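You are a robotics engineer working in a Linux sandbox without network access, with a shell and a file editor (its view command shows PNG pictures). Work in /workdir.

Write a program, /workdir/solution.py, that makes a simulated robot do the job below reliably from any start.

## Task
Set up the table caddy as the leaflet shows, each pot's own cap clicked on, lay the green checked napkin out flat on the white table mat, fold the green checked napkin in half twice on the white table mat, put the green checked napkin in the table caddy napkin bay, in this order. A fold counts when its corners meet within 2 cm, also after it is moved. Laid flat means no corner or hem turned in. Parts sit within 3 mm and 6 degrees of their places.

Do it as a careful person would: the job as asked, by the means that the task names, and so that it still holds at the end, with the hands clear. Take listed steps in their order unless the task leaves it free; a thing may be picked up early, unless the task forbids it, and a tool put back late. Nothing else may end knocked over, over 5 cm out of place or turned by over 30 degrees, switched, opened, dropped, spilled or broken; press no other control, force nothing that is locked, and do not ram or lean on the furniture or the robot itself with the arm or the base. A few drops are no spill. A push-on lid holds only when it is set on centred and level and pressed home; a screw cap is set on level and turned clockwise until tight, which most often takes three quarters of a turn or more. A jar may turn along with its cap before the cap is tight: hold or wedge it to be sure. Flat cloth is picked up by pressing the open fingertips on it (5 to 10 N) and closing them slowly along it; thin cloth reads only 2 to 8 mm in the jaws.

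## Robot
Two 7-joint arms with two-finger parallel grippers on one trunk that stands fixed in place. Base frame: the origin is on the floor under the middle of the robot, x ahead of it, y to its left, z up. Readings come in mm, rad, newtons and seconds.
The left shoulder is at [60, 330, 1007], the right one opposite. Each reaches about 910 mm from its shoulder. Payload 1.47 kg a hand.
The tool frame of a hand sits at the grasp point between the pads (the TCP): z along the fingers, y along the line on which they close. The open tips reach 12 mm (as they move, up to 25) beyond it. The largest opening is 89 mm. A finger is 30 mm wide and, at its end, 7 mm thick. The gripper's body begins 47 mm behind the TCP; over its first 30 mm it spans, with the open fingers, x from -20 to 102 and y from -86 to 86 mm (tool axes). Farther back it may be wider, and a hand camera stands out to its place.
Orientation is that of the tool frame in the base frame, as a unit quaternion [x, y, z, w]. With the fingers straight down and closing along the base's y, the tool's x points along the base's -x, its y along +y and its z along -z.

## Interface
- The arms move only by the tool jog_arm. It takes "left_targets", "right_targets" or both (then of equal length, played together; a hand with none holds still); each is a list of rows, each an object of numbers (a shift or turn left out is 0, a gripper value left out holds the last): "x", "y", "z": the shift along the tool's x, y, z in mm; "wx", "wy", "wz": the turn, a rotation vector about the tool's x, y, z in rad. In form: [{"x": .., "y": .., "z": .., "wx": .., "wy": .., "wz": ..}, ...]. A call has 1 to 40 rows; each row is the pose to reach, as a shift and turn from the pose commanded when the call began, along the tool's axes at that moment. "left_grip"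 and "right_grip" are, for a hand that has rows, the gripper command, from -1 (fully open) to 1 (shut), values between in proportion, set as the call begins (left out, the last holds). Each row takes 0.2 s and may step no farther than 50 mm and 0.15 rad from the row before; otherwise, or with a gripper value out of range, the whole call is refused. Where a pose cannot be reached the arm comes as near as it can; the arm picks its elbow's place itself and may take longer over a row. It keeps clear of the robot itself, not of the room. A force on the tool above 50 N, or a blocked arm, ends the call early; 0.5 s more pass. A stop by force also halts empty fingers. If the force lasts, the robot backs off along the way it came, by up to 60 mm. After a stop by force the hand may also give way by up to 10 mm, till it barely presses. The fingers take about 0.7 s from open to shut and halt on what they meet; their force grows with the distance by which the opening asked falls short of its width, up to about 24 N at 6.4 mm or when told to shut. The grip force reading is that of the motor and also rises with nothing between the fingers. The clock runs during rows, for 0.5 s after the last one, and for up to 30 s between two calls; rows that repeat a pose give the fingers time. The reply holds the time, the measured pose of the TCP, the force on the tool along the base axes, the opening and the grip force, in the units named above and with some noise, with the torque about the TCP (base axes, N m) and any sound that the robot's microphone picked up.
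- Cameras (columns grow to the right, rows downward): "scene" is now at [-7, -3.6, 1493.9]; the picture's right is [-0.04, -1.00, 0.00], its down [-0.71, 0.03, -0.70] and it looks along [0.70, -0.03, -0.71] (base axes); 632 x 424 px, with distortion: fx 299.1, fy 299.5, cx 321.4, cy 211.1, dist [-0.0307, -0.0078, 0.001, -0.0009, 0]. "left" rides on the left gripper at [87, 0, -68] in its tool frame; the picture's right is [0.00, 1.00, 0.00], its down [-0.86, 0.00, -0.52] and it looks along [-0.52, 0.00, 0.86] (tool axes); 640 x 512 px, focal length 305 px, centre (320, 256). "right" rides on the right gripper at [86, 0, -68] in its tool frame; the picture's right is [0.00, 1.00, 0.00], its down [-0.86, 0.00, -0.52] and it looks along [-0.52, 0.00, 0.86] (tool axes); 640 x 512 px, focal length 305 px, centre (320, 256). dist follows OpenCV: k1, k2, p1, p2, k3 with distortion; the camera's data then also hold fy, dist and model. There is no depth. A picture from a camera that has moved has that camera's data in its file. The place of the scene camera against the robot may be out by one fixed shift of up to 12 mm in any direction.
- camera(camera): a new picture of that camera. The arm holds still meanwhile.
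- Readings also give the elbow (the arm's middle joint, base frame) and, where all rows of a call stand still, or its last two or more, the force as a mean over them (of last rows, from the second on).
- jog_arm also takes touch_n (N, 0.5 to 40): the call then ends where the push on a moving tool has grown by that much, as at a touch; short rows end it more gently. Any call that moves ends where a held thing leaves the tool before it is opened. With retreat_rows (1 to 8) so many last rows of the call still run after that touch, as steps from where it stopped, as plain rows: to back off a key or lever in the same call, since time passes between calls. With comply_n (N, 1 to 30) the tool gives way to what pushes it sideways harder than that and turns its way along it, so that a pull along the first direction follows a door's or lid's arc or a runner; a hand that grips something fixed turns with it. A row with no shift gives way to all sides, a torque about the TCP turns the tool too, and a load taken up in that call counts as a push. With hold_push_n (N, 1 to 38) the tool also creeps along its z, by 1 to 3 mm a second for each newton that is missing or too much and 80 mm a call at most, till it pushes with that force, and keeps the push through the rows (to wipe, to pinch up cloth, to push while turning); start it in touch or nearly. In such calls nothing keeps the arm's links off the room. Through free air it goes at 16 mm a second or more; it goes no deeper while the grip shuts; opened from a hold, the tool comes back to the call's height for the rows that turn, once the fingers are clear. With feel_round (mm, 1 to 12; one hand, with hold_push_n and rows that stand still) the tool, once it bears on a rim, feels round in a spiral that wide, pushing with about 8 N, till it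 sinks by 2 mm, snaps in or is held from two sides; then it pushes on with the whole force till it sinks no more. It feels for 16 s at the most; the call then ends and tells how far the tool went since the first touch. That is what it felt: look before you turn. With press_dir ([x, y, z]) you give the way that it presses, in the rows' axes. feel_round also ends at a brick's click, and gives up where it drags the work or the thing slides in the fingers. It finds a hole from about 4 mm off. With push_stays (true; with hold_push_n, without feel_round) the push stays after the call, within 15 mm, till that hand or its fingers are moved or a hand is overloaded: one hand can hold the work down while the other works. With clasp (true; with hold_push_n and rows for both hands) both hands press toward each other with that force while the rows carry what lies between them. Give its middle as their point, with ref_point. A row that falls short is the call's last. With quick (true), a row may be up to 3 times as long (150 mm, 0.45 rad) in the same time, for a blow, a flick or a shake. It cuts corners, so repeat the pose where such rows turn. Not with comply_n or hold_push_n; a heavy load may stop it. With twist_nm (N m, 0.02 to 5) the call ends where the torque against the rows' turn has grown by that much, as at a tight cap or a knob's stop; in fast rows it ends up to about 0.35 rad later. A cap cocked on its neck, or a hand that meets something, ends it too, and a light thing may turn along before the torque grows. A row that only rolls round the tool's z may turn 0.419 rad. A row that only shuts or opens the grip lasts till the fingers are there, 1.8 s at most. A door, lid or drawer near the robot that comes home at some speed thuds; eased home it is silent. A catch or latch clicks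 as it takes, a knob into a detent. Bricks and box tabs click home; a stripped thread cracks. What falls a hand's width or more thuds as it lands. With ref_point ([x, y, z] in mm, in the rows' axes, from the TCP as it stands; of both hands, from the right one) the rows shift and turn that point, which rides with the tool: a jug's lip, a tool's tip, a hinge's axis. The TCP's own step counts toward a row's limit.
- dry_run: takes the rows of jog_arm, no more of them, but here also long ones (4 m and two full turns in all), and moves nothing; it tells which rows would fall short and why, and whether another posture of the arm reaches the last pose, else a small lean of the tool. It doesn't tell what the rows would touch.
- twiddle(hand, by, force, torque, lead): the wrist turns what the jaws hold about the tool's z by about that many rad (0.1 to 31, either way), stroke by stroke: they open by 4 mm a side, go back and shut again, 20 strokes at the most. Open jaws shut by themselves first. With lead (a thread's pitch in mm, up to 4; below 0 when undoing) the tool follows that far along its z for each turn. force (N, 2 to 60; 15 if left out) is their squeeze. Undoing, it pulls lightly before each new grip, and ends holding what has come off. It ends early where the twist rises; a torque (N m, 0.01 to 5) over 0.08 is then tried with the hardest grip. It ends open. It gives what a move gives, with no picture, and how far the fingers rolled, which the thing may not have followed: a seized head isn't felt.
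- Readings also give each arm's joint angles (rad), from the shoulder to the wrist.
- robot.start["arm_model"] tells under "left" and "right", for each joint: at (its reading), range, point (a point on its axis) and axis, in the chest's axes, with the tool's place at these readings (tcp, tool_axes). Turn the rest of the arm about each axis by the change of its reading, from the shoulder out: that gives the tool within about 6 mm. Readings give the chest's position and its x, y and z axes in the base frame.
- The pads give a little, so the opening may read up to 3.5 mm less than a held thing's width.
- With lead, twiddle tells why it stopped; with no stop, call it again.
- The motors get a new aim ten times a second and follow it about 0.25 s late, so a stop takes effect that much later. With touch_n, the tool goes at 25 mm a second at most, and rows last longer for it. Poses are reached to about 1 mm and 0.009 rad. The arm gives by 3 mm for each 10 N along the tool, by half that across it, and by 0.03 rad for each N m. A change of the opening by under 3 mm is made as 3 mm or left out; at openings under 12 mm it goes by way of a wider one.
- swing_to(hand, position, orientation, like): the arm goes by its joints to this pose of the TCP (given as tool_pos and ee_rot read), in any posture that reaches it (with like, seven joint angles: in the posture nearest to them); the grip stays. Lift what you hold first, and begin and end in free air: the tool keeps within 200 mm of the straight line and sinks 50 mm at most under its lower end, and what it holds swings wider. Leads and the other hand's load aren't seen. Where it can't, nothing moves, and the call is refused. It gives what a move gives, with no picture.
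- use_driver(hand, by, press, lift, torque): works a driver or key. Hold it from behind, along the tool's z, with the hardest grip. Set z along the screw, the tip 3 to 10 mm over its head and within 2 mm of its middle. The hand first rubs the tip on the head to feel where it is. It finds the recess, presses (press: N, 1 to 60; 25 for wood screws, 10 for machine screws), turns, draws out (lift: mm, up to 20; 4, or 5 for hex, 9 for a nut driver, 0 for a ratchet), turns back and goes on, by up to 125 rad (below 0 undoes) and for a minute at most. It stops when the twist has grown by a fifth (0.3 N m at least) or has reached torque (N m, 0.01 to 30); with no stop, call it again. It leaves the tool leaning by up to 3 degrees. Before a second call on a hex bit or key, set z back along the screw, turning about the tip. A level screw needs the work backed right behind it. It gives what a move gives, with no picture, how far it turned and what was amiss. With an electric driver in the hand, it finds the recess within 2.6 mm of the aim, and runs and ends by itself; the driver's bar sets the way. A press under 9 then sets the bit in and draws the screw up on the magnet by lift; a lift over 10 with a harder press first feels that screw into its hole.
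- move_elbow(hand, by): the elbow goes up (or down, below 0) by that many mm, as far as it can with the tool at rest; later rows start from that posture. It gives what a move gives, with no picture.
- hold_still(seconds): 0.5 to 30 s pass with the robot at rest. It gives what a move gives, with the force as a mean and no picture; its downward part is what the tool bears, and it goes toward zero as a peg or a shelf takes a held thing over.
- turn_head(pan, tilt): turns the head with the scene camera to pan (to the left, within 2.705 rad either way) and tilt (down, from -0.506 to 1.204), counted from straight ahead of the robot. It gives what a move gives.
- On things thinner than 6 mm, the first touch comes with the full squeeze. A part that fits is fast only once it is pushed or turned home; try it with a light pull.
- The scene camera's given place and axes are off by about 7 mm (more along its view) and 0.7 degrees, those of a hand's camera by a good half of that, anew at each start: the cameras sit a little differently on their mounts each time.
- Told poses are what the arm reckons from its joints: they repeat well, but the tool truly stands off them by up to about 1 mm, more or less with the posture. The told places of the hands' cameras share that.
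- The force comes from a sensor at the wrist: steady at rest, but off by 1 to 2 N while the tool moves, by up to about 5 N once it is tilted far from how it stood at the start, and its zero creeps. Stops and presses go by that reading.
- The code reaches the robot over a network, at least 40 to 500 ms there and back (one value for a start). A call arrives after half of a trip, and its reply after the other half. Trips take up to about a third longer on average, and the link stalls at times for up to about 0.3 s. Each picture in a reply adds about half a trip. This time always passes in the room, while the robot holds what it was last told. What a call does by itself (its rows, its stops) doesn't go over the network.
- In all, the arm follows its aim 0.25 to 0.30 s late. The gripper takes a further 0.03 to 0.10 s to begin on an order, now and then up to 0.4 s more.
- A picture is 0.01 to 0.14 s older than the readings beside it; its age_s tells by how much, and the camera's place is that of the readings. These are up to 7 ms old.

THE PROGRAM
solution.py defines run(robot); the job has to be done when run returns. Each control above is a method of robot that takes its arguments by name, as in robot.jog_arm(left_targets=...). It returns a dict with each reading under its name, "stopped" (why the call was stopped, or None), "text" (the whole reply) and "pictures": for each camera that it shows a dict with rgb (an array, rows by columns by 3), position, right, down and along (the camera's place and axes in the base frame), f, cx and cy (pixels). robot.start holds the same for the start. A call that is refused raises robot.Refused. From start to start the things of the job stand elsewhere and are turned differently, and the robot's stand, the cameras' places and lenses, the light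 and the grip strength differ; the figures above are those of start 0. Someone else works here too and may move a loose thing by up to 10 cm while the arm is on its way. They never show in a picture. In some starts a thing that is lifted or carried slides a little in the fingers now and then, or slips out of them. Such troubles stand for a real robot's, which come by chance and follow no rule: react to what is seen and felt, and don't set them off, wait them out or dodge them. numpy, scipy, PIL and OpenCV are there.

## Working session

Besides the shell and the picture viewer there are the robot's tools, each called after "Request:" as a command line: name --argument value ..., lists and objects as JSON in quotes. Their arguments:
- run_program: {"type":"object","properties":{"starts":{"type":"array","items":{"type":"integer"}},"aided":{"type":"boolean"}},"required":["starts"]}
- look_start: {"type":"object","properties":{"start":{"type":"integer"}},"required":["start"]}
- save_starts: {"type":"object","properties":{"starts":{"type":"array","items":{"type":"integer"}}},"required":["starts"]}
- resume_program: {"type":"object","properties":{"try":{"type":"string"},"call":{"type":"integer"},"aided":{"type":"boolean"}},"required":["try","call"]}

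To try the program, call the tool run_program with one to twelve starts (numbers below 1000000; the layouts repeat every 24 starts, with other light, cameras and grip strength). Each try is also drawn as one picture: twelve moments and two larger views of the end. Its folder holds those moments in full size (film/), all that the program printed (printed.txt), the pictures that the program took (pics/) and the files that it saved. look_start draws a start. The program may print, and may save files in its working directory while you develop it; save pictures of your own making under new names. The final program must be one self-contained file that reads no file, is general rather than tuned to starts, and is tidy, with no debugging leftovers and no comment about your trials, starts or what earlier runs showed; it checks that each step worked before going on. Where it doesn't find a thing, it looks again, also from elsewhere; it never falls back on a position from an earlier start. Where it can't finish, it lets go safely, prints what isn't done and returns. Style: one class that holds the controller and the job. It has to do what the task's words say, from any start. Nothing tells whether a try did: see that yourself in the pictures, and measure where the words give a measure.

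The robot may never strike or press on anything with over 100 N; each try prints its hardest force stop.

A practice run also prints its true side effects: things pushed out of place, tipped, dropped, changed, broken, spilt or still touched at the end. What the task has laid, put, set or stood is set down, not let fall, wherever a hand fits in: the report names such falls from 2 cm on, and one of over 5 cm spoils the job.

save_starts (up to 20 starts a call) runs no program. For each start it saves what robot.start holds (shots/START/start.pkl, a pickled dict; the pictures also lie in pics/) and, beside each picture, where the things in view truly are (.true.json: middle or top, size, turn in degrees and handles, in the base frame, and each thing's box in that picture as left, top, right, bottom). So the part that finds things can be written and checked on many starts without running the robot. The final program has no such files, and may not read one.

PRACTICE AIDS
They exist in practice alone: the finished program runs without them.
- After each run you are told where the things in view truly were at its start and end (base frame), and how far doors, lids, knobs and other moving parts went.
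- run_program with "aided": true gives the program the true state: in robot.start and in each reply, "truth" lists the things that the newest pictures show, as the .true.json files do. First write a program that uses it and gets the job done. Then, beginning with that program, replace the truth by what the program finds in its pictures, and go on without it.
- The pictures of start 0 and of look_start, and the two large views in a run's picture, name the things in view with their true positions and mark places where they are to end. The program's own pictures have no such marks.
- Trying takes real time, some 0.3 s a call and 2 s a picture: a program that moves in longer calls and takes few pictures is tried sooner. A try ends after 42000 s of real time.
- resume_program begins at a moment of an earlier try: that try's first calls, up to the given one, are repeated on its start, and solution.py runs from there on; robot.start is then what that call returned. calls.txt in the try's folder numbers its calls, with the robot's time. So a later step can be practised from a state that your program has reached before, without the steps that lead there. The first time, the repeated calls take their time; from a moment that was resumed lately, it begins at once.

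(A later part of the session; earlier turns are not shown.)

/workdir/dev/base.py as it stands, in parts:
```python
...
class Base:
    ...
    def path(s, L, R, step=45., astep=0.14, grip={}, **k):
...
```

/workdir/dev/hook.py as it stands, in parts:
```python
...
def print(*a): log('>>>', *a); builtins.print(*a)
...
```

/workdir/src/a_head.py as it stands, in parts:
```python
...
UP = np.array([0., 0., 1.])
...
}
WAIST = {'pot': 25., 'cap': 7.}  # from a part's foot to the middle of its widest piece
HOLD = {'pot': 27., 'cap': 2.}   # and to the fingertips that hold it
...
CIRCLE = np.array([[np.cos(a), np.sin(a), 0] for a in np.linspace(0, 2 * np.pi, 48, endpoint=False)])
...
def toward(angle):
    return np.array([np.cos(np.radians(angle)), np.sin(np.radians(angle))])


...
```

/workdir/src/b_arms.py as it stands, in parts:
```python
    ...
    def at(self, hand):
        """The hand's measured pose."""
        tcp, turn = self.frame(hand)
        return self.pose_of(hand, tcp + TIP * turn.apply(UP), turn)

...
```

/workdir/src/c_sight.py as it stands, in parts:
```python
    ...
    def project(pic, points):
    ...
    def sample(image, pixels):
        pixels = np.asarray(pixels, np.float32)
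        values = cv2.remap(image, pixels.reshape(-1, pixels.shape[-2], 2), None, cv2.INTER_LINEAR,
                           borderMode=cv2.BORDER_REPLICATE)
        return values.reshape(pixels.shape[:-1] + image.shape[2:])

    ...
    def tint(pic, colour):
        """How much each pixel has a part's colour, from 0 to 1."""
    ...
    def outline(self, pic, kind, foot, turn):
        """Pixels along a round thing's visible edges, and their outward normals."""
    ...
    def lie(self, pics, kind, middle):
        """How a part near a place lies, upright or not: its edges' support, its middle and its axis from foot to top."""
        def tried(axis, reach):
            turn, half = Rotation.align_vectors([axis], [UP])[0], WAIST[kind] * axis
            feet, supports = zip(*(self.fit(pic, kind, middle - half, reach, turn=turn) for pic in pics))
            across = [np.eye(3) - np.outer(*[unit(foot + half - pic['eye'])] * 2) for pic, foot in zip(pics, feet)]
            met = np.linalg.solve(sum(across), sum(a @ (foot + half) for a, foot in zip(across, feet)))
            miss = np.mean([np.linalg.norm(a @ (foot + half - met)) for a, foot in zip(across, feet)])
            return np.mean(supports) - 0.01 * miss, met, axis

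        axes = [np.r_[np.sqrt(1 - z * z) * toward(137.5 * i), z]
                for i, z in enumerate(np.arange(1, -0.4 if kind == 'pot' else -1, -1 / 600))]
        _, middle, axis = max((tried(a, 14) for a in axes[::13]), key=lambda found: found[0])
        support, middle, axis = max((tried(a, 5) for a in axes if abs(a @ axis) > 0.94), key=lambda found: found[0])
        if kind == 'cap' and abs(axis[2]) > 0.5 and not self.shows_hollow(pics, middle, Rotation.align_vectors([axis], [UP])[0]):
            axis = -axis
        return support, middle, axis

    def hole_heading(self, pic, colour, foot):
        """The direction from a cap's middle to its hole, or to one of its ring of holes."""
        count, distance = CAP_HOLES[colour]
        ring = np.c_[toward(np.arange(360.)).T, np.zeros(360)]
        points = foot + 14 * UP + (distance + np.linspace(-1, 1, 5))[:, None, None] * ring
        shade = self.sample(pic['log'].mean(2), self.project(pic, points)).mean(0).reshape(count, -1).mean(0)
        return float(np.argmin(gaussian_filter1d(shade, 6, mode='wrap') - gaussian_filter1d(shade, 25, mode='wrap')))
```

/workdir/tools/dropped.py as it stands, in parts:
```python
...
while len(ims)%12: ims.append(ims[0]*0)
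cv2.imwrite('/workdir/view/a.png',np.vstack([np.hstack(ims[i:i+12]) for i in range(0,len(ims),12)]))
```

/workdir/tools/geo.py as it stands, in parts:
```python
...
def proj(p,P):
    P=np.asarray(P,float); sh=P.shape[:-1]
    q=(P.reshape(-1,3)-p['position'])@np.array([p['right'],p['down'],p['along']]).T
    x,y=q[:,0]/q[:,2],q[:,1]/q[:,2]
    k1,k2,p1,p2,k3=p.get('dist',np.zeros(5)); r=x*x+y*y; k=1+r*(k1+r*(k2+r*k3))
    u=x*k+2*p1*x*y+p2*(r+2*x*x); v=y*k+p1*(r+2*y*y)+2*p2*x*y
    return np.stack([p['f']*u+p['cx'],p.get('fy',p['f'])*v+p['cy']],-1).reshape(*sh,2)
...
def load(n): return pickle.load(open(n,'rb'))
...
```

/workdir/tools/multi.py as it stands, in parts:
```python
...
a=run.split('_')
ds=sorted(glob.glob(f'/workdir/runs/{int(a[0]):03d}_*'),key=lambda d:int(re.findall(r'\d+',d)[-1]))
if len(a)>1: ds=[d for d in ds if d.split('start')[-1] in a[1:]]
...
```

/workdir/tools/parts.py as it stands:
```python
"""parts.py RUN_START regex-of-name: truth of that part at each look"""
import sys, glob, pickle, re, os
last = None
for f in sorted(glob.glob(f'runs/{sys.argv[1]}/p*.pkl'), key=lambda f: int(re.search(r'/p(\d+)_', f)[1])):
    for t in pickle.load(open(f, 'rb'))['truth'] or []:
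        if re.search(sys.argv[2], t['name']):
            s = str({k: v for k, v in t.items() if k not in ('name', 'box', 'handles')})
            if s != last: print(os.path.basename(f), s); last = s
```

```bash
cd /workdir; cat > tools/partpics.py <<'E'
"""partpics.py RUN tag name-regex [max per start]: crops round the part's true place -> view/a.png"""
import sys, glob, pickle, re, cv2, numpy as np
sys.path.insert(0, 'tools'); from geo import proj
ims = []; most = int(sys.argv[4]) if len(sys.argv) > 4 else 3
a = sys.argv[1].split('_')
for d in sorted(glob.glob(f'runs/{int(a[0]):03d}_*')):
    if a[1:] and d.split('start')[-1] not in a[1:]: continue
    n = 0
    for f in sorted(glob.glob(f'{d}/p*_{sys.argv[2]}.pkl'), key=lambda f: int(re.search(r'/p(\d+)_', f)[1])):
        D = pickle.load(open(f, 'rb'))
        for t in D['truth'] or []:
            if re.search(sys.argv[3], t['name']) and t['tilt'] > 10 and t['centre'][2] > 700 and n < most:
                u, v = np.array(proj(D['pic'], np.array(t['centre']))).ravel()[:2]
                c = cv2.getRectSubPix(D['pic']['rgb'][:, :, ::-1].copy(), (190, 190), (float(u), float(v)))
                cv2.putText(c, f"{d[-2:]} {f.split('/')[-1][:3]} t{t['tilt']}", (2, 12), 0, 0.45, (0, 0, 255), 1); ims.append(c); n += 1
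while len(ims) % 6: ims.append(ims[0] * 0)
cv2.imwrite('view/a.png', np.vstack([np.hstack(ims[i:i + 6]) for i in range(0, len(ims), 6)]))
E
python3 tools/partpics.py 34 examine "cellar|pepper pot|pick pot"
```

```text
(no output)
```

View /workdir/view/a.png

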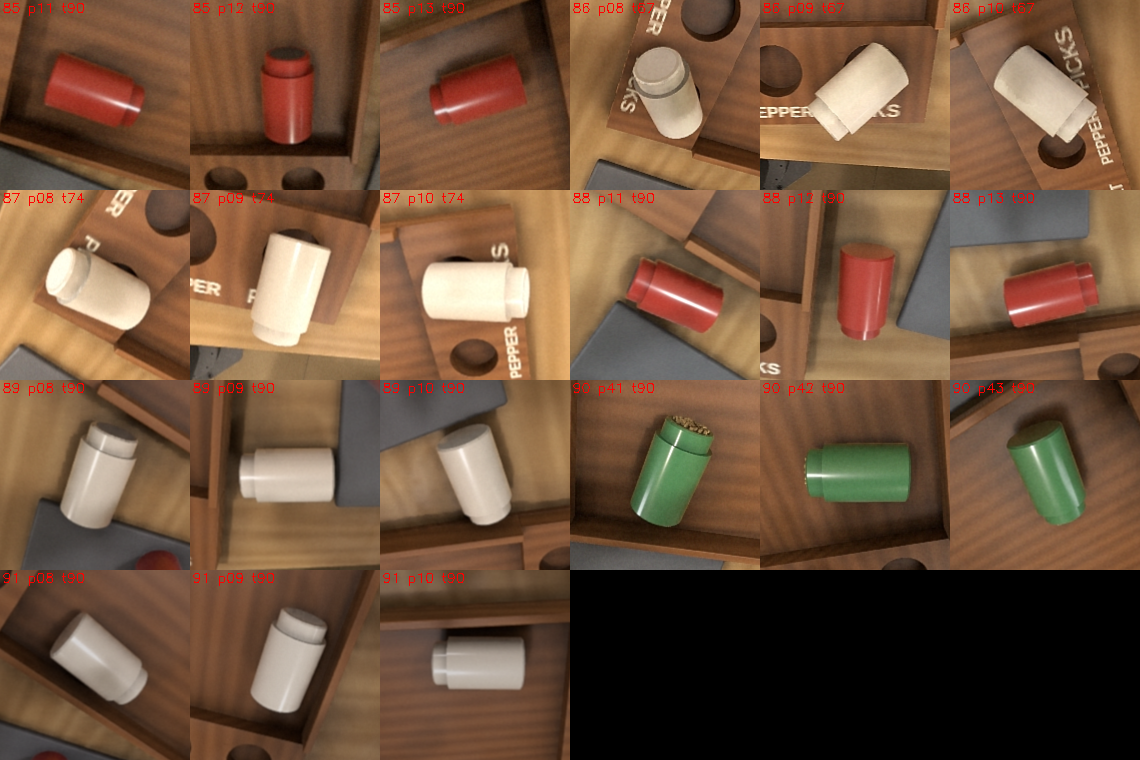

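```bash
cd /workdir; f() { awk -v n=$2 '/DROPPED/{c++} c>=n' runs/034_start$1/log.txt | grep -v "look p\|<survey\|<let_go\|<rise\|<park\|<examine\|   caddy" | cut -c1-130 | head -$3; }; echo == 85; f 85 2 14; python3 tools/parts.py 034_start85 "red pot cap" | sed -n 2,4p; echo == 91; f 91 2 26;  python3 tools/parts.py 034_start91 "green pot cap" | sed -n 2,5p; echo == 86; f 86 2 30; python3 tools/parts.py 034_start86 "white pot cap" | sed -n 2,5p
```

```text
== 85
   DROPPED cap red
>>> Trouble: dropped
   LIE cap 0.47 [ 761.6 -363.9  757.4] [-13.  99.   6.]
#124 t=252 move<come_down_on r[761,-364,797,97,4,0] w=52.1 Fz=0.0 e=-358
#125 t=254 shift<come_down_on r[761,-364,773,97,4,0] w=52.1 Fz=0.6 e=-359
#127 t=262 move<come_down_on r[762,-364,798,-162,4,0] w=80.0 Fz=-0.2 e=-290
#128 t=265 shift<come_down_on r[761,-363,752,-162,4,0] w=80.0 Fz=-0.2 e=-288
#129 t=271 shift<grip r[761,-364,753,-163,3,0] w=20.3 Fz=1.2 e=-291
>>> Trouble: the part is not in the fingers
   LIE cap 0.48 [ 760.  -365.7  757.4] [ 34. -94.  -3.]
#145 t=308 move<come_down_on r[760,-365,798,-70,3,0] w=52.1 Fz=-0.1 e=-290
#146 t=310 shift<come_down_on r[760,-365,773,-70,3,0] w=52.1 Fz=0.5 e=-290
#148 t=314 move<come_down_on r[760,-366,797,20,3,0] w=80.0 Fz=-0.3 e=-313
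#149 t=317 shift<come_down_on r[759,-366,752,20,3,0] w=80.0 Fz=-0.4 e=-312
p17_seat_part.pkl {'centre': [729.0, -489.0, 755.0], 'size': [36.0, 36.0, 14.0], 'yaw': 175.0, 'tilt': 0, 'foot_top_z': [748.0, 762.0]}
p23_survey.pkl {'centre': [763.0, -365.0, 758.0], 'size': [36.0, 36.0, 14.0], 'yaw': -174.0, 'tilt': 90, 'foot_top_z': [736.0, 779.0]}
p29_survey.pkl {'centre': [761.0, -367.0, 758.0], 'size': [36.0, 36.0, 14.0], 'yaw': -162.0, 'tilt': 90, 'foot_top_z': [737.0, 779.0]}
== 91
   DROPPED cap green
>>> Trouble: dropped
   LIE cap 0.52 [ 552.9 -375.6  744.3] [-11.   7. -99.]
#167 t=416 move<come_down_on r[553,-375,785,148,0,0] w=51.8 Fz=-0.1 e=-371
#168 t=419 shift<come_down_on r[553,-376,739,147,0,0] w=51.8 Fz=0.2 e=-380
#169 t=421 shift<grip r[553,-377,741,147,0,0] w=35.8 Fz=3.1 e=-379
#170 t=427 move<carry r[630,25,793,150,0,0] w=35.8 Fz=-0.5 e=-231
#171 t=429 move<set_down r[631,26,761,150,6,-4] w=35.8 Fz=-0.3 e=-221
#172 t=431 shift<set_down r[631,26,743,150,6,-4] w=35.8 Fz=0.0 e=-219
#173 t=433 shift<grip r[631,26,743,150,6,-4] w=47.7 Fz=-0.3 e=-219
#174 t=435 move<stand_up r[632,26,749,150,23,-13] w=47.7 Fz=-0.2 e=-187
#175 t=436 shift<grip r[632,26,749,150,23,-13] w=35.2 Fz=-0.3 e=-187
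#176 t=440 move<carry r[627,25,798,49,-10,-5] w=35.2 Fz=-0.2 e=-176 ! right hand out of reach, approached as far as the arm can: r
   ! SHORT right 7 51 [ 0.5  1.3  0.1  0.4 -0.1  1.6 -0.3]
#177 t=444 move<set_down r[628,26,774,0,64,0] w=35.2 Fz=-0.2 e=-34
#178 t=446 shift<set_down r[628,26,756,0,64,0] w=35.2 Fz=0.5 e=-33
#179 t=448 shift<grip r[628,26,756,0,64,0] w=48.0 Fz=0.3 e=-33
#180 t=451 move<stand_up r[630,26,753,0,0,0] w=48.0 Fz=-0.6 e=-195
#181 t=452 shift<grip r[630,26,753,0,0,0] w=35.5 Fz=-0.5 e=-195
#182 t=457 move<carry r[631,26,792,150,0,0] w=35.5 Fz=-0.3 e=-240
#183 t=459 move<set_down r[630,26,771,150,0,0] w=35.5 Fz=-0.6 e=-239
#184 t=462 shift<set_down r[630,26,752,150,0,0] w=35.5 Fz=0.1 e=-238
#185 t=463 shift<grip r[630,25,752,150,0,0] w=47.7 Fz=-0.3 e=-238
#186 t=466 move<stand_up r[632,25,753,150,23,-13] w=47.7 Fz=-0.2 e=-200
#187 t=467 shift<grip r[632,25,753,150,22,-13] w=0.0 Fz=-0.3 e=-200
>>> Trouble: the part is not in the fingers
p26_seat_part.pkl {'centre': [605.0, -489.0, 755.0], 'size': [36.0, 36.0, 14.0], 'yaw': 180.0, 'tilt': 0, 'foot_top_z': [748.0, 762.0]}
p32_survey.pkl {'centre': [553.0, -376.0, 747.0], 'size': [36.0, 36.0, 14.0], 'yaw': 106.0, 'tilt': 180, 'foot_top_z': [740.0, 755.0]}
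p38_survey.pkl {'centre': [602.0, 42.0, 747.0], 'size': [36.0, 36.0, 14.0], 'yaw': 74.0, 'tilt': 180, 'foot_top_z': [740.0, 755.0]}
== 86
   DROPPED cap white
>>> Trouble: dropped
   LIE cap 0.69 [ 681.4 -234.3  754.2] [   6.   -2. -100.]
#109 t=274 move<come_down_on r[681,-235,795,-17,0,0] w=52.0 Fz=0.2 e=-284
#110 t=276 shift<come_down_on r[680,-234,748,-17,0,0] w=52.0 Fz=0.0 e=-281
#111 t=278 shift<grip r[680,-234,748,-17,0,0] w=36.0 Fz=0.1 e=-281
#112 t=284 move<carry r[638,-22,792,129,0,0] w=0.0 Fz=0.2 e=-257 ! stopped in row 25 (right hand): the held thing left the tool; t
>>> Trouble: a move was stopped: stopped in row 25 (right hand): the held thing left the tool; the commanded pose is now the measu
   ! SHORT right 13 1 [-0.   1.6  0.   0.4  0.   0.1 -1.9]
   ! SHORT right 13 89 [-0.   1.5  0.   0.4  0.   0.  -1.6]
   ! SHORT right 12 159 [-0.   1.6 -0.   0.4  0.   0.1 -0.9]
   LIE cap 0.27 [1016.8 -376.1  743.8] [-33. -91.  23.]
   ! SHORT right 39 57 [-0.   1.6  0.   0.4  0.   0.1 -1. ]
>>> Trouble: a move fell short
   ! SHORT right 14 2 [ 0.1  1.6 -0.2  0.4  0.6  0.1 -2.3]
   ! SHORT right 12 78 [-0.   1.6  0.   0.4  0.1  0.1 -1.4]
   ! SHORT right 12 156 [-0.   1.5  0.   0.4  0.   0.  -0.8]
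   LIE cap 0.28 [1005.  -356.6  767.1] [ 37.  89. -28.]
   ! SHORT right 20 59 [-0.   1.6  0.   0.4 -0.   0.1 -0.9]
   ! SHORT right 20 47 [-0.   1.6  0.   0.4  0.   0.1 -0.9]
   ! SHORT right 19 138 [-0.   1.5  0.   0.4  0.   0.1 -0.5]
   LIE cap 0.27 [ 986.  -335.8  823.3] [-25. -92.  29.]
   ! SHORT right 19 34 [ 0.   1.6  0.   0.4 -0.   0.1 -1.3]
   ! SHORT right 9 30 [ 0.   1.6  0.   0.4  0.   0.1 -0.6]
   ! SHORT right 5 62 [ 0.   1.5 -0.   0.4  0.   0.1  0.8]
   LIE cap 0.23 [ 971.1 -295.   761.5] [91. 16. 39.]
   LIE cap 0.35 [ 589.4 -290.8  761.3] [ 62. -73. -29.]
#168 t=430 move<come_down_on r[589,-291,802,-50,0,0] w=52.0 Fz=0.7 e=-293
#169 t=432 shift<come_down_on r[590,-291,783,-50,0,0] w=52.0 Fz=0.3 e=-291
#171 t=437 move<come_down_on r[590,-291,801,40,0,0] w=79.9 Fz=0.4 e=-314
p20_survey.pkl {'centre': [680.0, -235.0, 753.0], 'size': [36.0, 36.0, 14.0], 'yaw': 141.0, 'tilt': 180, 'foot_top_z': [746.0, 760.0]}
p26_survey.pkl {'centre': [616.0, -15.0, 747.0], 'size': [36.0, 36.0, 14.0], 'yaw': -81.0, 'tilt': 180, 'foot_top_z': [740.0, 755.0]}
```

```bash
cd /workdir; awk '/#21 /{f=1} f' runs/034_start90/log.txt | grep -v "look p\|<survey\|<let_go\|<rise\|<park\|<examine" | cut -c1-150 | head -34; python3 tools/parts.py 034_start90 "wooden" | cut -c1-100 | head
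```

```text
#21 t=47 move<pick_part r[690,-423,848,9,0,0] w=57.6 Fz=-0.1 e=-357
   confirm pot red [ 688.2 -422.3  748. ] -> [ 688.4 -422.8  749.7] 0.46
#23 t=49 move<pick_part r[688,-422,821,9,0,0] w=57.6 Fz=-0.2 e=-358
#24 t=51 shift<pick_part r[687,-424,775,9,0,0] w=57.6 Fz=0.3 e=-359
#25 t=53 shift<grip r[687,-424,775,9,0,0] w=36.0 Fz=0.0 e=-359
#26 t=57 move<carry r[633,-276,810,89,1,0] w=36.0 Fz=2.5 e=-341
   confirm well red [ 631.7 -241.6  762. ] -> [ 632.3 -241.9  762. ] 0.61
#28 t=58 move<seat_part r[633,-235,805,90,0,0] w=36.0 Fz=19.8 e=-330
   ! SHORT right 14 0 [-0.1  0.5  0.3  1.7 -0.2  0.9 -1.3]
#29 t=60 shift<seat_part r[634,-232,803,90,1,1] w=36.4 Fz=0.3 e=-330
#30 t=77 shift<seat_part r[635,-235,798,89,2,0] w=36.4 Fz=7.7 e=-329 ! the right tool went since the first touch: [0.0, -3.0, -4.0]
#31 t=78 move<carry r[626,-272,804,90,1,1] w=36.4 Fz=2.7 e=-342
   confirm well red [ 632.3 -242.1  762. ] -> None 0.15
   caddy (array([ 622.4, -278.8]), 4.521192895575069) {}
#58 t=135 move<seat_part r[622,-278,901,90,0,0] w=34.8 Fz=-0.4 e=-328
#59 t=137 move<carry r[626,-312,814,95,0,0] w=33.1 Fz=9.4 e=-340
   confirm well red [ 622.4 -278.8  762. ] -> [ 624.7 -279.5  762. ] 0.55
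#61 t=139 move<seat_part r[628,-285,813,94,1,0] w=33.1 Fz=37.1 e=-331
   ! SHORT right 20 1 [-0.1  0.5  0.1  1.8 -0.1  0.9 -1.5]
#62 t=140 shift<seat_part r[629,-284,813,94,1,0] w=33.5 Fz=3.4 e=-331
#63 t=146 shift<seat_part r[627,-280,797,94,2,0] w=33.5 Fz=0.4 e=-331 ! the right tool went since the first touch: [-2.5, 3.8, -15.8] ! stopped in row
#64 t=148 move<carry r[626,-314,810,95,2,0] w=33.1 Fz=-0.9 e=-341
   confirm well red [ 624.6 -279.8  762. ] -> None 0.17
   caddy (array([ 623.6, -310.3]), 10.156099637204306) {'wcap': array([ 704.5, -505.4]), 'rpot': array([ 759.9, -477.4]), 'gpot': array([ 761.2, -423.
#73 t=166 move<seat_part r[623,-309,901,95,0,0] w=32.8 Fz=-0.6 e=-343
>>> Trouble: the red pot did not go into its place
   ! SHORT right 29 1 [-0.1  0.7 -0.   1.4  0.1  1.  -0.3]
#79 t=175 move<pick_part r[760,-477,848,9,8,2] w=57.6 Fz=0.2 e=-385
   confirm pot red [ 759.9 -477.4  748. ] -> None 0.13
>>> Trouble: the red pot is not where it was seen
   caddy (array([ 621.4, -305.9]), 9.791127339240987) {'wcap': array([ 704.6, -504.6]), 'rpot': array([ 696.7, -425.8]), 'rcap': array([ 773.8, -492. 
   LIE pot 0.43 [ 697.3 -426.4  775.8] [  0.   0. 100.]
#96 t=216 move<pick_part r[697,-427,852,9,0,0] w=57.6 Fz=-0.1 e=-337
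   confirm pot red [ 697.3 -426.4  750.8] -> [ 697.7 -426.2  750.6] 0.47
p01_survey.pkl {'centre': [731.0, -243.0, 756.0], 'size': [216.0, 284.0, 32.0], 'yaw': -91.0, 'tilt'
p09_seat_part.pkl {'centre': [723.0, -271.0, 756.0], 'size': [216.0, 284.0, 32.0], 'yaw': -85.0, 'ti
p23_seat_part.pkl {'centre': [722.0, -293.0, 756.0], 'size': [216.0, 284.0, 32.0], 'yaw': -79.0, 'ti
p27_pick_part.pkl {'centre': [720.0, -289.0, 756.0], 'size': [216.0, 284.0, 32.0], 'yaw': -80.0, 'ti
p45_put_pot.pkl {'centre': [717.0, -294.0, 756.0], 'size': [216.0, 284.0, 32.0], 'yaw': -80.0, 'tilt
p88_survey.pkl {'centre': [718.0, -297.0, 756.0], 'size': [216.0, 284.0, 32.0], 'yaw': -79.0, 'tilt'
p139_survey.pkl {'centre': [719.0, -300.0, 756.0], 'size': [216.0, 284.0, 32.0], 'yaw': -78.0, 'tilt
```

```bash
cd /workdir; python3 tools/parts.py 034_start90 "pepper pot" | cut -c1-150 | head -7; ls runs/034_start90/p0* | tr '\n' ' '; python3 tools/multi.py 34_90 3 0.6 raw 5 8 9; grep -h "Fz=[0-9][0-9]\|Fz=[3-9]" runs/0[23]*/log.txt | grep "<carry r\|move<seat_part" | cut -c1-100
```

```text
p01_survey.pkl {'centre': [688.0, -423.0, 778.0], 'size': [36.0, 36.0, 60.0], 'yaw': -171.0, 'tilt': 0, 'foot_top_z': [748.0, 808.0]}
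p08_seat_part.pkl {'centre': [632.0, -276.0, 793.0], 'size': [36.0, 36.0, 60.0], 'yaw': -89.0, 'tilt': 2, 'foot_top_z': [762.0, 824.0]}
p09_seat_part.pkl {'centre': [624.0, -278.0, 790.0], 'size': [36.0, 36.0, 60.0], 'yaw': -90.0, 'tilt': 22, 'foot_top_z': [754.0, 826.0]}
p10_survey.pkl {'centre': [653.0, -318.0, 920.0], 'size': [36.0, 36.0, 60.0], 'yaw': 111.0, 'tilt': 10, 'foot_top_z': [887.0, 954.0]}
p11_survey.pkl {'centre': [675.0, -460.0, 903.0], 'size': [36.0, 36.0, 60.0], 'yaw': -177.0, 'tilt': 1, 'foot_top_z': [873.0, 934.0]}
p12_survey.pkl {'centre': [689.0, -315.0, 924.0], 'size': [36.0, 36.0, 60.0], 'yaw': -87.0, 'tilt': 1, 'foot_top_z': [894.0, 954.0]}
p13_survey.pkl {'centre': [652.0, -409.0, 918.0], 'size': [36.0, 36.0, 60.0], 'yaw': 114.0, 'tilt': 10, 'foot_top_z': [885.0, 951.0]}
runs/034_start90/p01_survey.pkl runs/034_start90/p02_survey.pkl runs/034_start90/p03_survey.pkl runs/034_start90/p04_pick_part.pkl runs/034_start90/p05_seat_part.pkl runs/034_start90/p06_put_pot.pkl runs/034_start90/p07_pick_part.pkl runs/034_start90/p08_seat_part.pkl runs/034_start90/p09_seat_part.pkl #28 t=58 move<seat_part r[633,-235,805,90,0,0] w=36.0 Fz=19.8 e=-330
#59 t=137 move<carry r[626,-312,814,95,0,0] w=33.1 Fz=9.4 e=-340
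#61 t=139 move<seat_part r[628,-285,813,94,1,0] w=33.1 Fz=37.1 e=-331
```

View /workdir/view/a.png

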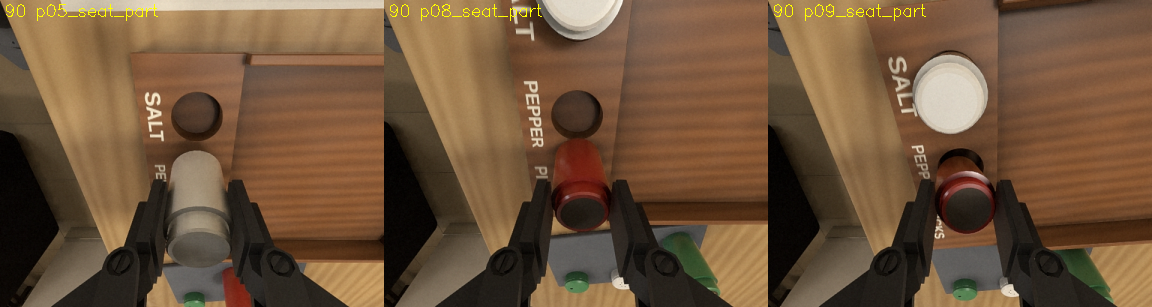

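```bash
cd /workdir; cat tools/offline.py | head -30; grep -h "left the tool" runs/0*/log.txt | grep "carry r\|seat_part" | cut -c1-120; cat > tools/slides.py <<'E'
import glob, pickle, numpy as np
from scipy.spatial.transform import Rotation as R
out = []
for f in sorted(glob.glob('runs/0*/p*_seat_part.pkl')):
    D = pickle.load(open(f, 'rb')); rd = D['read']
    tip = np.array(rd['right_tool_pos']) + 24 * R.from_quat(rd['right_ee_rot']).apply([0, 0, 1])
    for t in D['truth'] or []:
        if 'tilt' in t and t['size'][0] == 36 and np.linalg.norm(np.array(t['centre']) - tip) < 30 and np.hypot(*(np.array(t['centre']) - tip)[:2]) < 12:
            out.append((f[5:], t['size'][2], round(t['centre'][2] - tip[2]), t['tilt']))
for h in (60, 14):
    v = [o[2] for o in out if o[1] == h]; m = np.median(v); print(h, len(v), m, [(o[0][:15], o[2] - m, o[3]) for o in out if o[1] == h and (abs(o[2] - m) > 2.5 or o[3] > 3)])
E
python3 tools/slides.py
```

```text
"""job = offline.job(); pic = offline.pic(job, pkl)"""
import sys, os, glob, pickle, numpy as np, types
from scipy.spatial.transform import Rotation
np.set_printoptions(precision=1, suppress=True, linewidth=200, legacy='1.25')
G = {}; exec(''.join(open(f).read() for f in sorted(glob.glob('/workdir/src/*.py'))), G)
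def job():
    j = G['CaddyJob'](types.SimpleNamespace(start={})); j.edge = 505.; j.mat = np.array([735, 79.]); j.caddy = (np.array([600., -230]), 0.); return j
def pic(j, f):
    D = pickle.load(open(f, 'rb')); j.state = dict(D['read']); j.mount = np.array(D.get('mount', np.zeros(6)))
    j.call = lambda *a, **k: {'pictures': {'right': D['pic']}}
    for b in D.get('truth') or []:
        if b['name'] == 'table caddy napkin bay': j.caddy = (np.array(b['top'][:2]) - 134 * G['toward'](b['yaw'] + 90), b['yaw'] + 90)
    t = [t for t in D.get('truth') or [] if 'own_corners' in t]
    return j.look(), (t[0] if t else None)
#26 t=60 move<carry r[651,-386,809,16,0,0] w=0.0 Fz=0.1 e=-349 ! stopped in row 4 (right hand): the held thing left the 
#53 t=115 move<carry r[700,-404,810,19,2,0] w=0.0 Fz=-0.4 e=-357 ! stopped in row 5 (right hand): the held thing left th
#26 t=60 move<carry r[655,-368,809,31,0,0] w=0.0 Fz=0.0 e=-349 ! stopped in row 5 (right hand): the held thing left the 
#14 t=35 move<carry r[605,-344,809,23,0,0] w=0.0 Fz=-0.2 e=-335 ! stopped in row 5 (right hand): the held thing left the
#38 t=80 move<carry r[683,-374,809,41,1,1] w=0.0 Fz=0.4 e=-360 ! stopped in row 7 (right hand): the held thing left the 
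#68 t=116 move<carry r[594,-444,828,-5,0,0] w=0.0 Fz=-0.3 e=-342 ! stopped in row 5 (right hand): the held thing left th
#14 t=36 move<carry r[624,-307,817,9,0,0] w=0.0 Fz=0.2 e=-321 ! stopped in row 7 (right hand): the held thing left the t
#112 t=284 move<carry r[638,-22,792,129,0,0] w=0.0 Fz=0.2 e=-257 ! stopped in row 25 (right hand): the held thing left t
#14 t=42 move<carry r[607,-348,809,20,0,0] w=0.0 Fz=0.1 e=-333 ! stopped in row 5 (right hand): the held thing left the 
60 98 3.0 [('031_start66/p11', np.float64(6.0), 0), ('031_start68/p11', np.float64(8.0), 0), ('034_start87/p11', np.float64(0.0), 180), ('034_start87/p12', np.float64(1.0), 180), ('034_start88/p24', np.float64(-5.0), 1), ('034_start89/p11', np.float64(-1.0), 180), ('034_start90/p08', np.float64(-20.0), 2), ('034_start90/p09', np.float64(-17.0), 22), ('034_start90/p22', np.float64(-23.0), 8), ('034_start90/p23', np.float64(-23.0), 4), ('034_start90/p44', np.float64(-1.0), 180)]
14 78 6.0 [('028_start18/p17', np.float64(-3.0), 0)]
```

```bash
cd /workdir; python3 - <<'E'
p='src/a_head.py'; s=open(p).read()
s=s.replace("WAIST = {'pot': 25., 'cap': 7.}  # from a part's foot to the middle of its widest piece","WAIST = {'pot': 30., 'cap': 7.}  # from a part's foot to its middle")
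open(p,'w').write(s)
p='src/c_sight.py'; s=open(p).read()
s=s.replace("""        axes = [np.r_[np.sqrt(1 - z * z) * toward(137.5 * i), z]
                for i, z in enumerate(np.arange(1, -0.4 if kind == 'pot' else -1, -1 / 600))]
""","""        axes = [np.r_[np.sqrt(1 - z * z) * toward(137.5 * i), z] for i, z in enumerate(np.linspace(1, -1, 1197))]
""")
s=s.replace('''    def hole_heading(''','''    def coloured(self, pics, colour, middle, axis):
        """Whether most of a part that lies so has a colour."""
        ring = middle + Rotation.align_vectors([axis], [UP])[0].apply(13 * CIRCLE)
        return np.mean([self.sample(self.tint(pic, colour), self.project(pic, ring)) for pic in pics]) > 0.5

    def hole_heading(''')
open(p,'w').write(s)
E
cat > tools/lies.py <<'E'
"""lies.py RUNS...: replay lie() on each triple of examine pictures against the truth"""
import sys, re, time; sys.path.insert(0, 'tools'); from offline import *; import offline, cv2
NAMES = {('pot', 'white'): 'salt cellar', ('pot', 'red'): 'pepper pot', ('pot', 'green'): 'toothpick pot', **{('cap', c): c + ' pot cap' for c in G['COLOURS']}}
j = job(); ims = []
for d in sorted(sum([glob.glob(f'runs/{int(r):03d}_*') for r in sys.argv[1:]], [])):
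    fs = sorted(glob.glob(d + '/p*_examine.pkl'), key=lambda f: int(re.search(r'/p(\d+)_', f)[1])); seen = set()
    for f in fs:
        n = int(re.search(r'/p(\d+)_', f)[1]); trio = [f'{d}/p{n + i:02d}_examine.pkl' for i in range(3)]
        if n in seen or not all(map(os.path.exists, trio)): continue
        seen |= {n, n + 1, n + 2}
        D = pickle.load(open(trio[1], 'rb')); pics = [offline.pic(j, g)[0] for g in trio]; here = j.at('right')
        near = [(k, t) for k, v in NAMES.items() for t in D['truth'] if t['name'] == v and G['gap'](t['centre'], here) < 15]
        if not near or (near[0][0], near[0][1]['tilt']) in seen: continue
        (kind, colour), t = near[0]; seen.add((near[0][0], t['tilt'])); t0 = time.time()
        s, m, a = j.lie(pics, kind, np.array(t['centre']) + (4, -4, 5))
        print(d[-2:], n, kind, colour, 'tilt', t['tilt'], round(np.degrees(np.arccos(a[2]))), 'err', m - t['centre'], 'sup %.2f' % s, j.coloured(pics, colour, m, a), '%.0fs' % (time.time() - t0))
        c = D['pic']['rgb'][:, :, ::-1].copy()
        for u, v in j.outline(pics[1], kind, m - G['WAIST'][kind] * a, Rotation.align_vectors([a], [G['UP']])[0])[0]: c[int(v), int(u)] = (255, 255, 0)
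        ims.append(cv2.getRectSubPix(c, (140, 140), tuple(map(float, j.project(pics[1], m)))))
while len(ims) % 8: ims.append(ims[0] * 0)
cv2.imwrite('view/a.png', np.vstack([np.hstack(ims[i:i + 8]) for i in range(0, len(ims), 8)]))
E
python3 tools/lies.py 34
```

```text
85 11 pot red tilt 90 144 err [-0.8 -2.5 -0.9] sup 0.30 True 7s
85 26 cap red tilt 90 88 err [-1.  -0.6  2.4] sup 0.47 True 5s
86 8 pot white tilt 67 113 err [ 1.9 -0.4  3.8] sup 0.49 True 7s
86 23 cap white tilt 180 180 err [1.1 0.8 1.4] sup 0.70 True 5s
87 8 pot white tilt 74 73 err [-0.6  0.5  0.4] sup 0.55 True 7s
87 35 pot white tilt 180 180 err [0.2 0.1 2.1] sup 0.46 True 7s
87 50 cap white tilt 0 0 err [-0.4  0.5 -1.1] sup 0.61 True 5s
88 11 pot red tilt 90 93 err [ 0.7 -3.1  5.8] sup 0.33 True 7s
88 36 cap red tilt 0 0 err [ 0.5 -0.4 -1. ] sup 0.51 True 5s
88 43 cap red tilt 180 173 err [ 0.4 -0.9 -1.9] sup 0.54 True 5s
89 8 pot white tilt 90 93 err [0.9 0.  1.1] sup 0.52 True 7s
89 31 pot white tilt 180 180 err [ 0.6 -0.5  1.2] sup 0.47 True 8s
89 40 cap white tilt 0 0 err [ 0.8 -0.  -1. ] sup 0.62 True 5s
90 31 pot red tilt 0 0 err [ 0.2 -0.5  2.7] sup 0.49 True 9s
90 41 pot green tilt 90 93 err [0.2 0.8 1.4] sup 0.44 True 8s
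90 49 pot green tilt 180 180 err [0.4 0.6 1.7] sup 0.44 True 8s
90 73 cap green tilt 0 0 err [-0.1  0.5 -0.3] sup 0.45 True 5s
90 91 pot green tilt 167 167 err [-0.4  0.5  0.4] sup 0.36 True 8s
90 145 pot green tilt 154 159 err [ 0.2 -0.4 -0.9] sup 0.41 True 7s
91 8 pot white tilt 90 87 err [1.1 0.3 1.2] sup 0.53 True 7s
91 35 cap green tilt 180 173 err [ 0.1  0.3 -2.8] sup 0.53 True 5s
```

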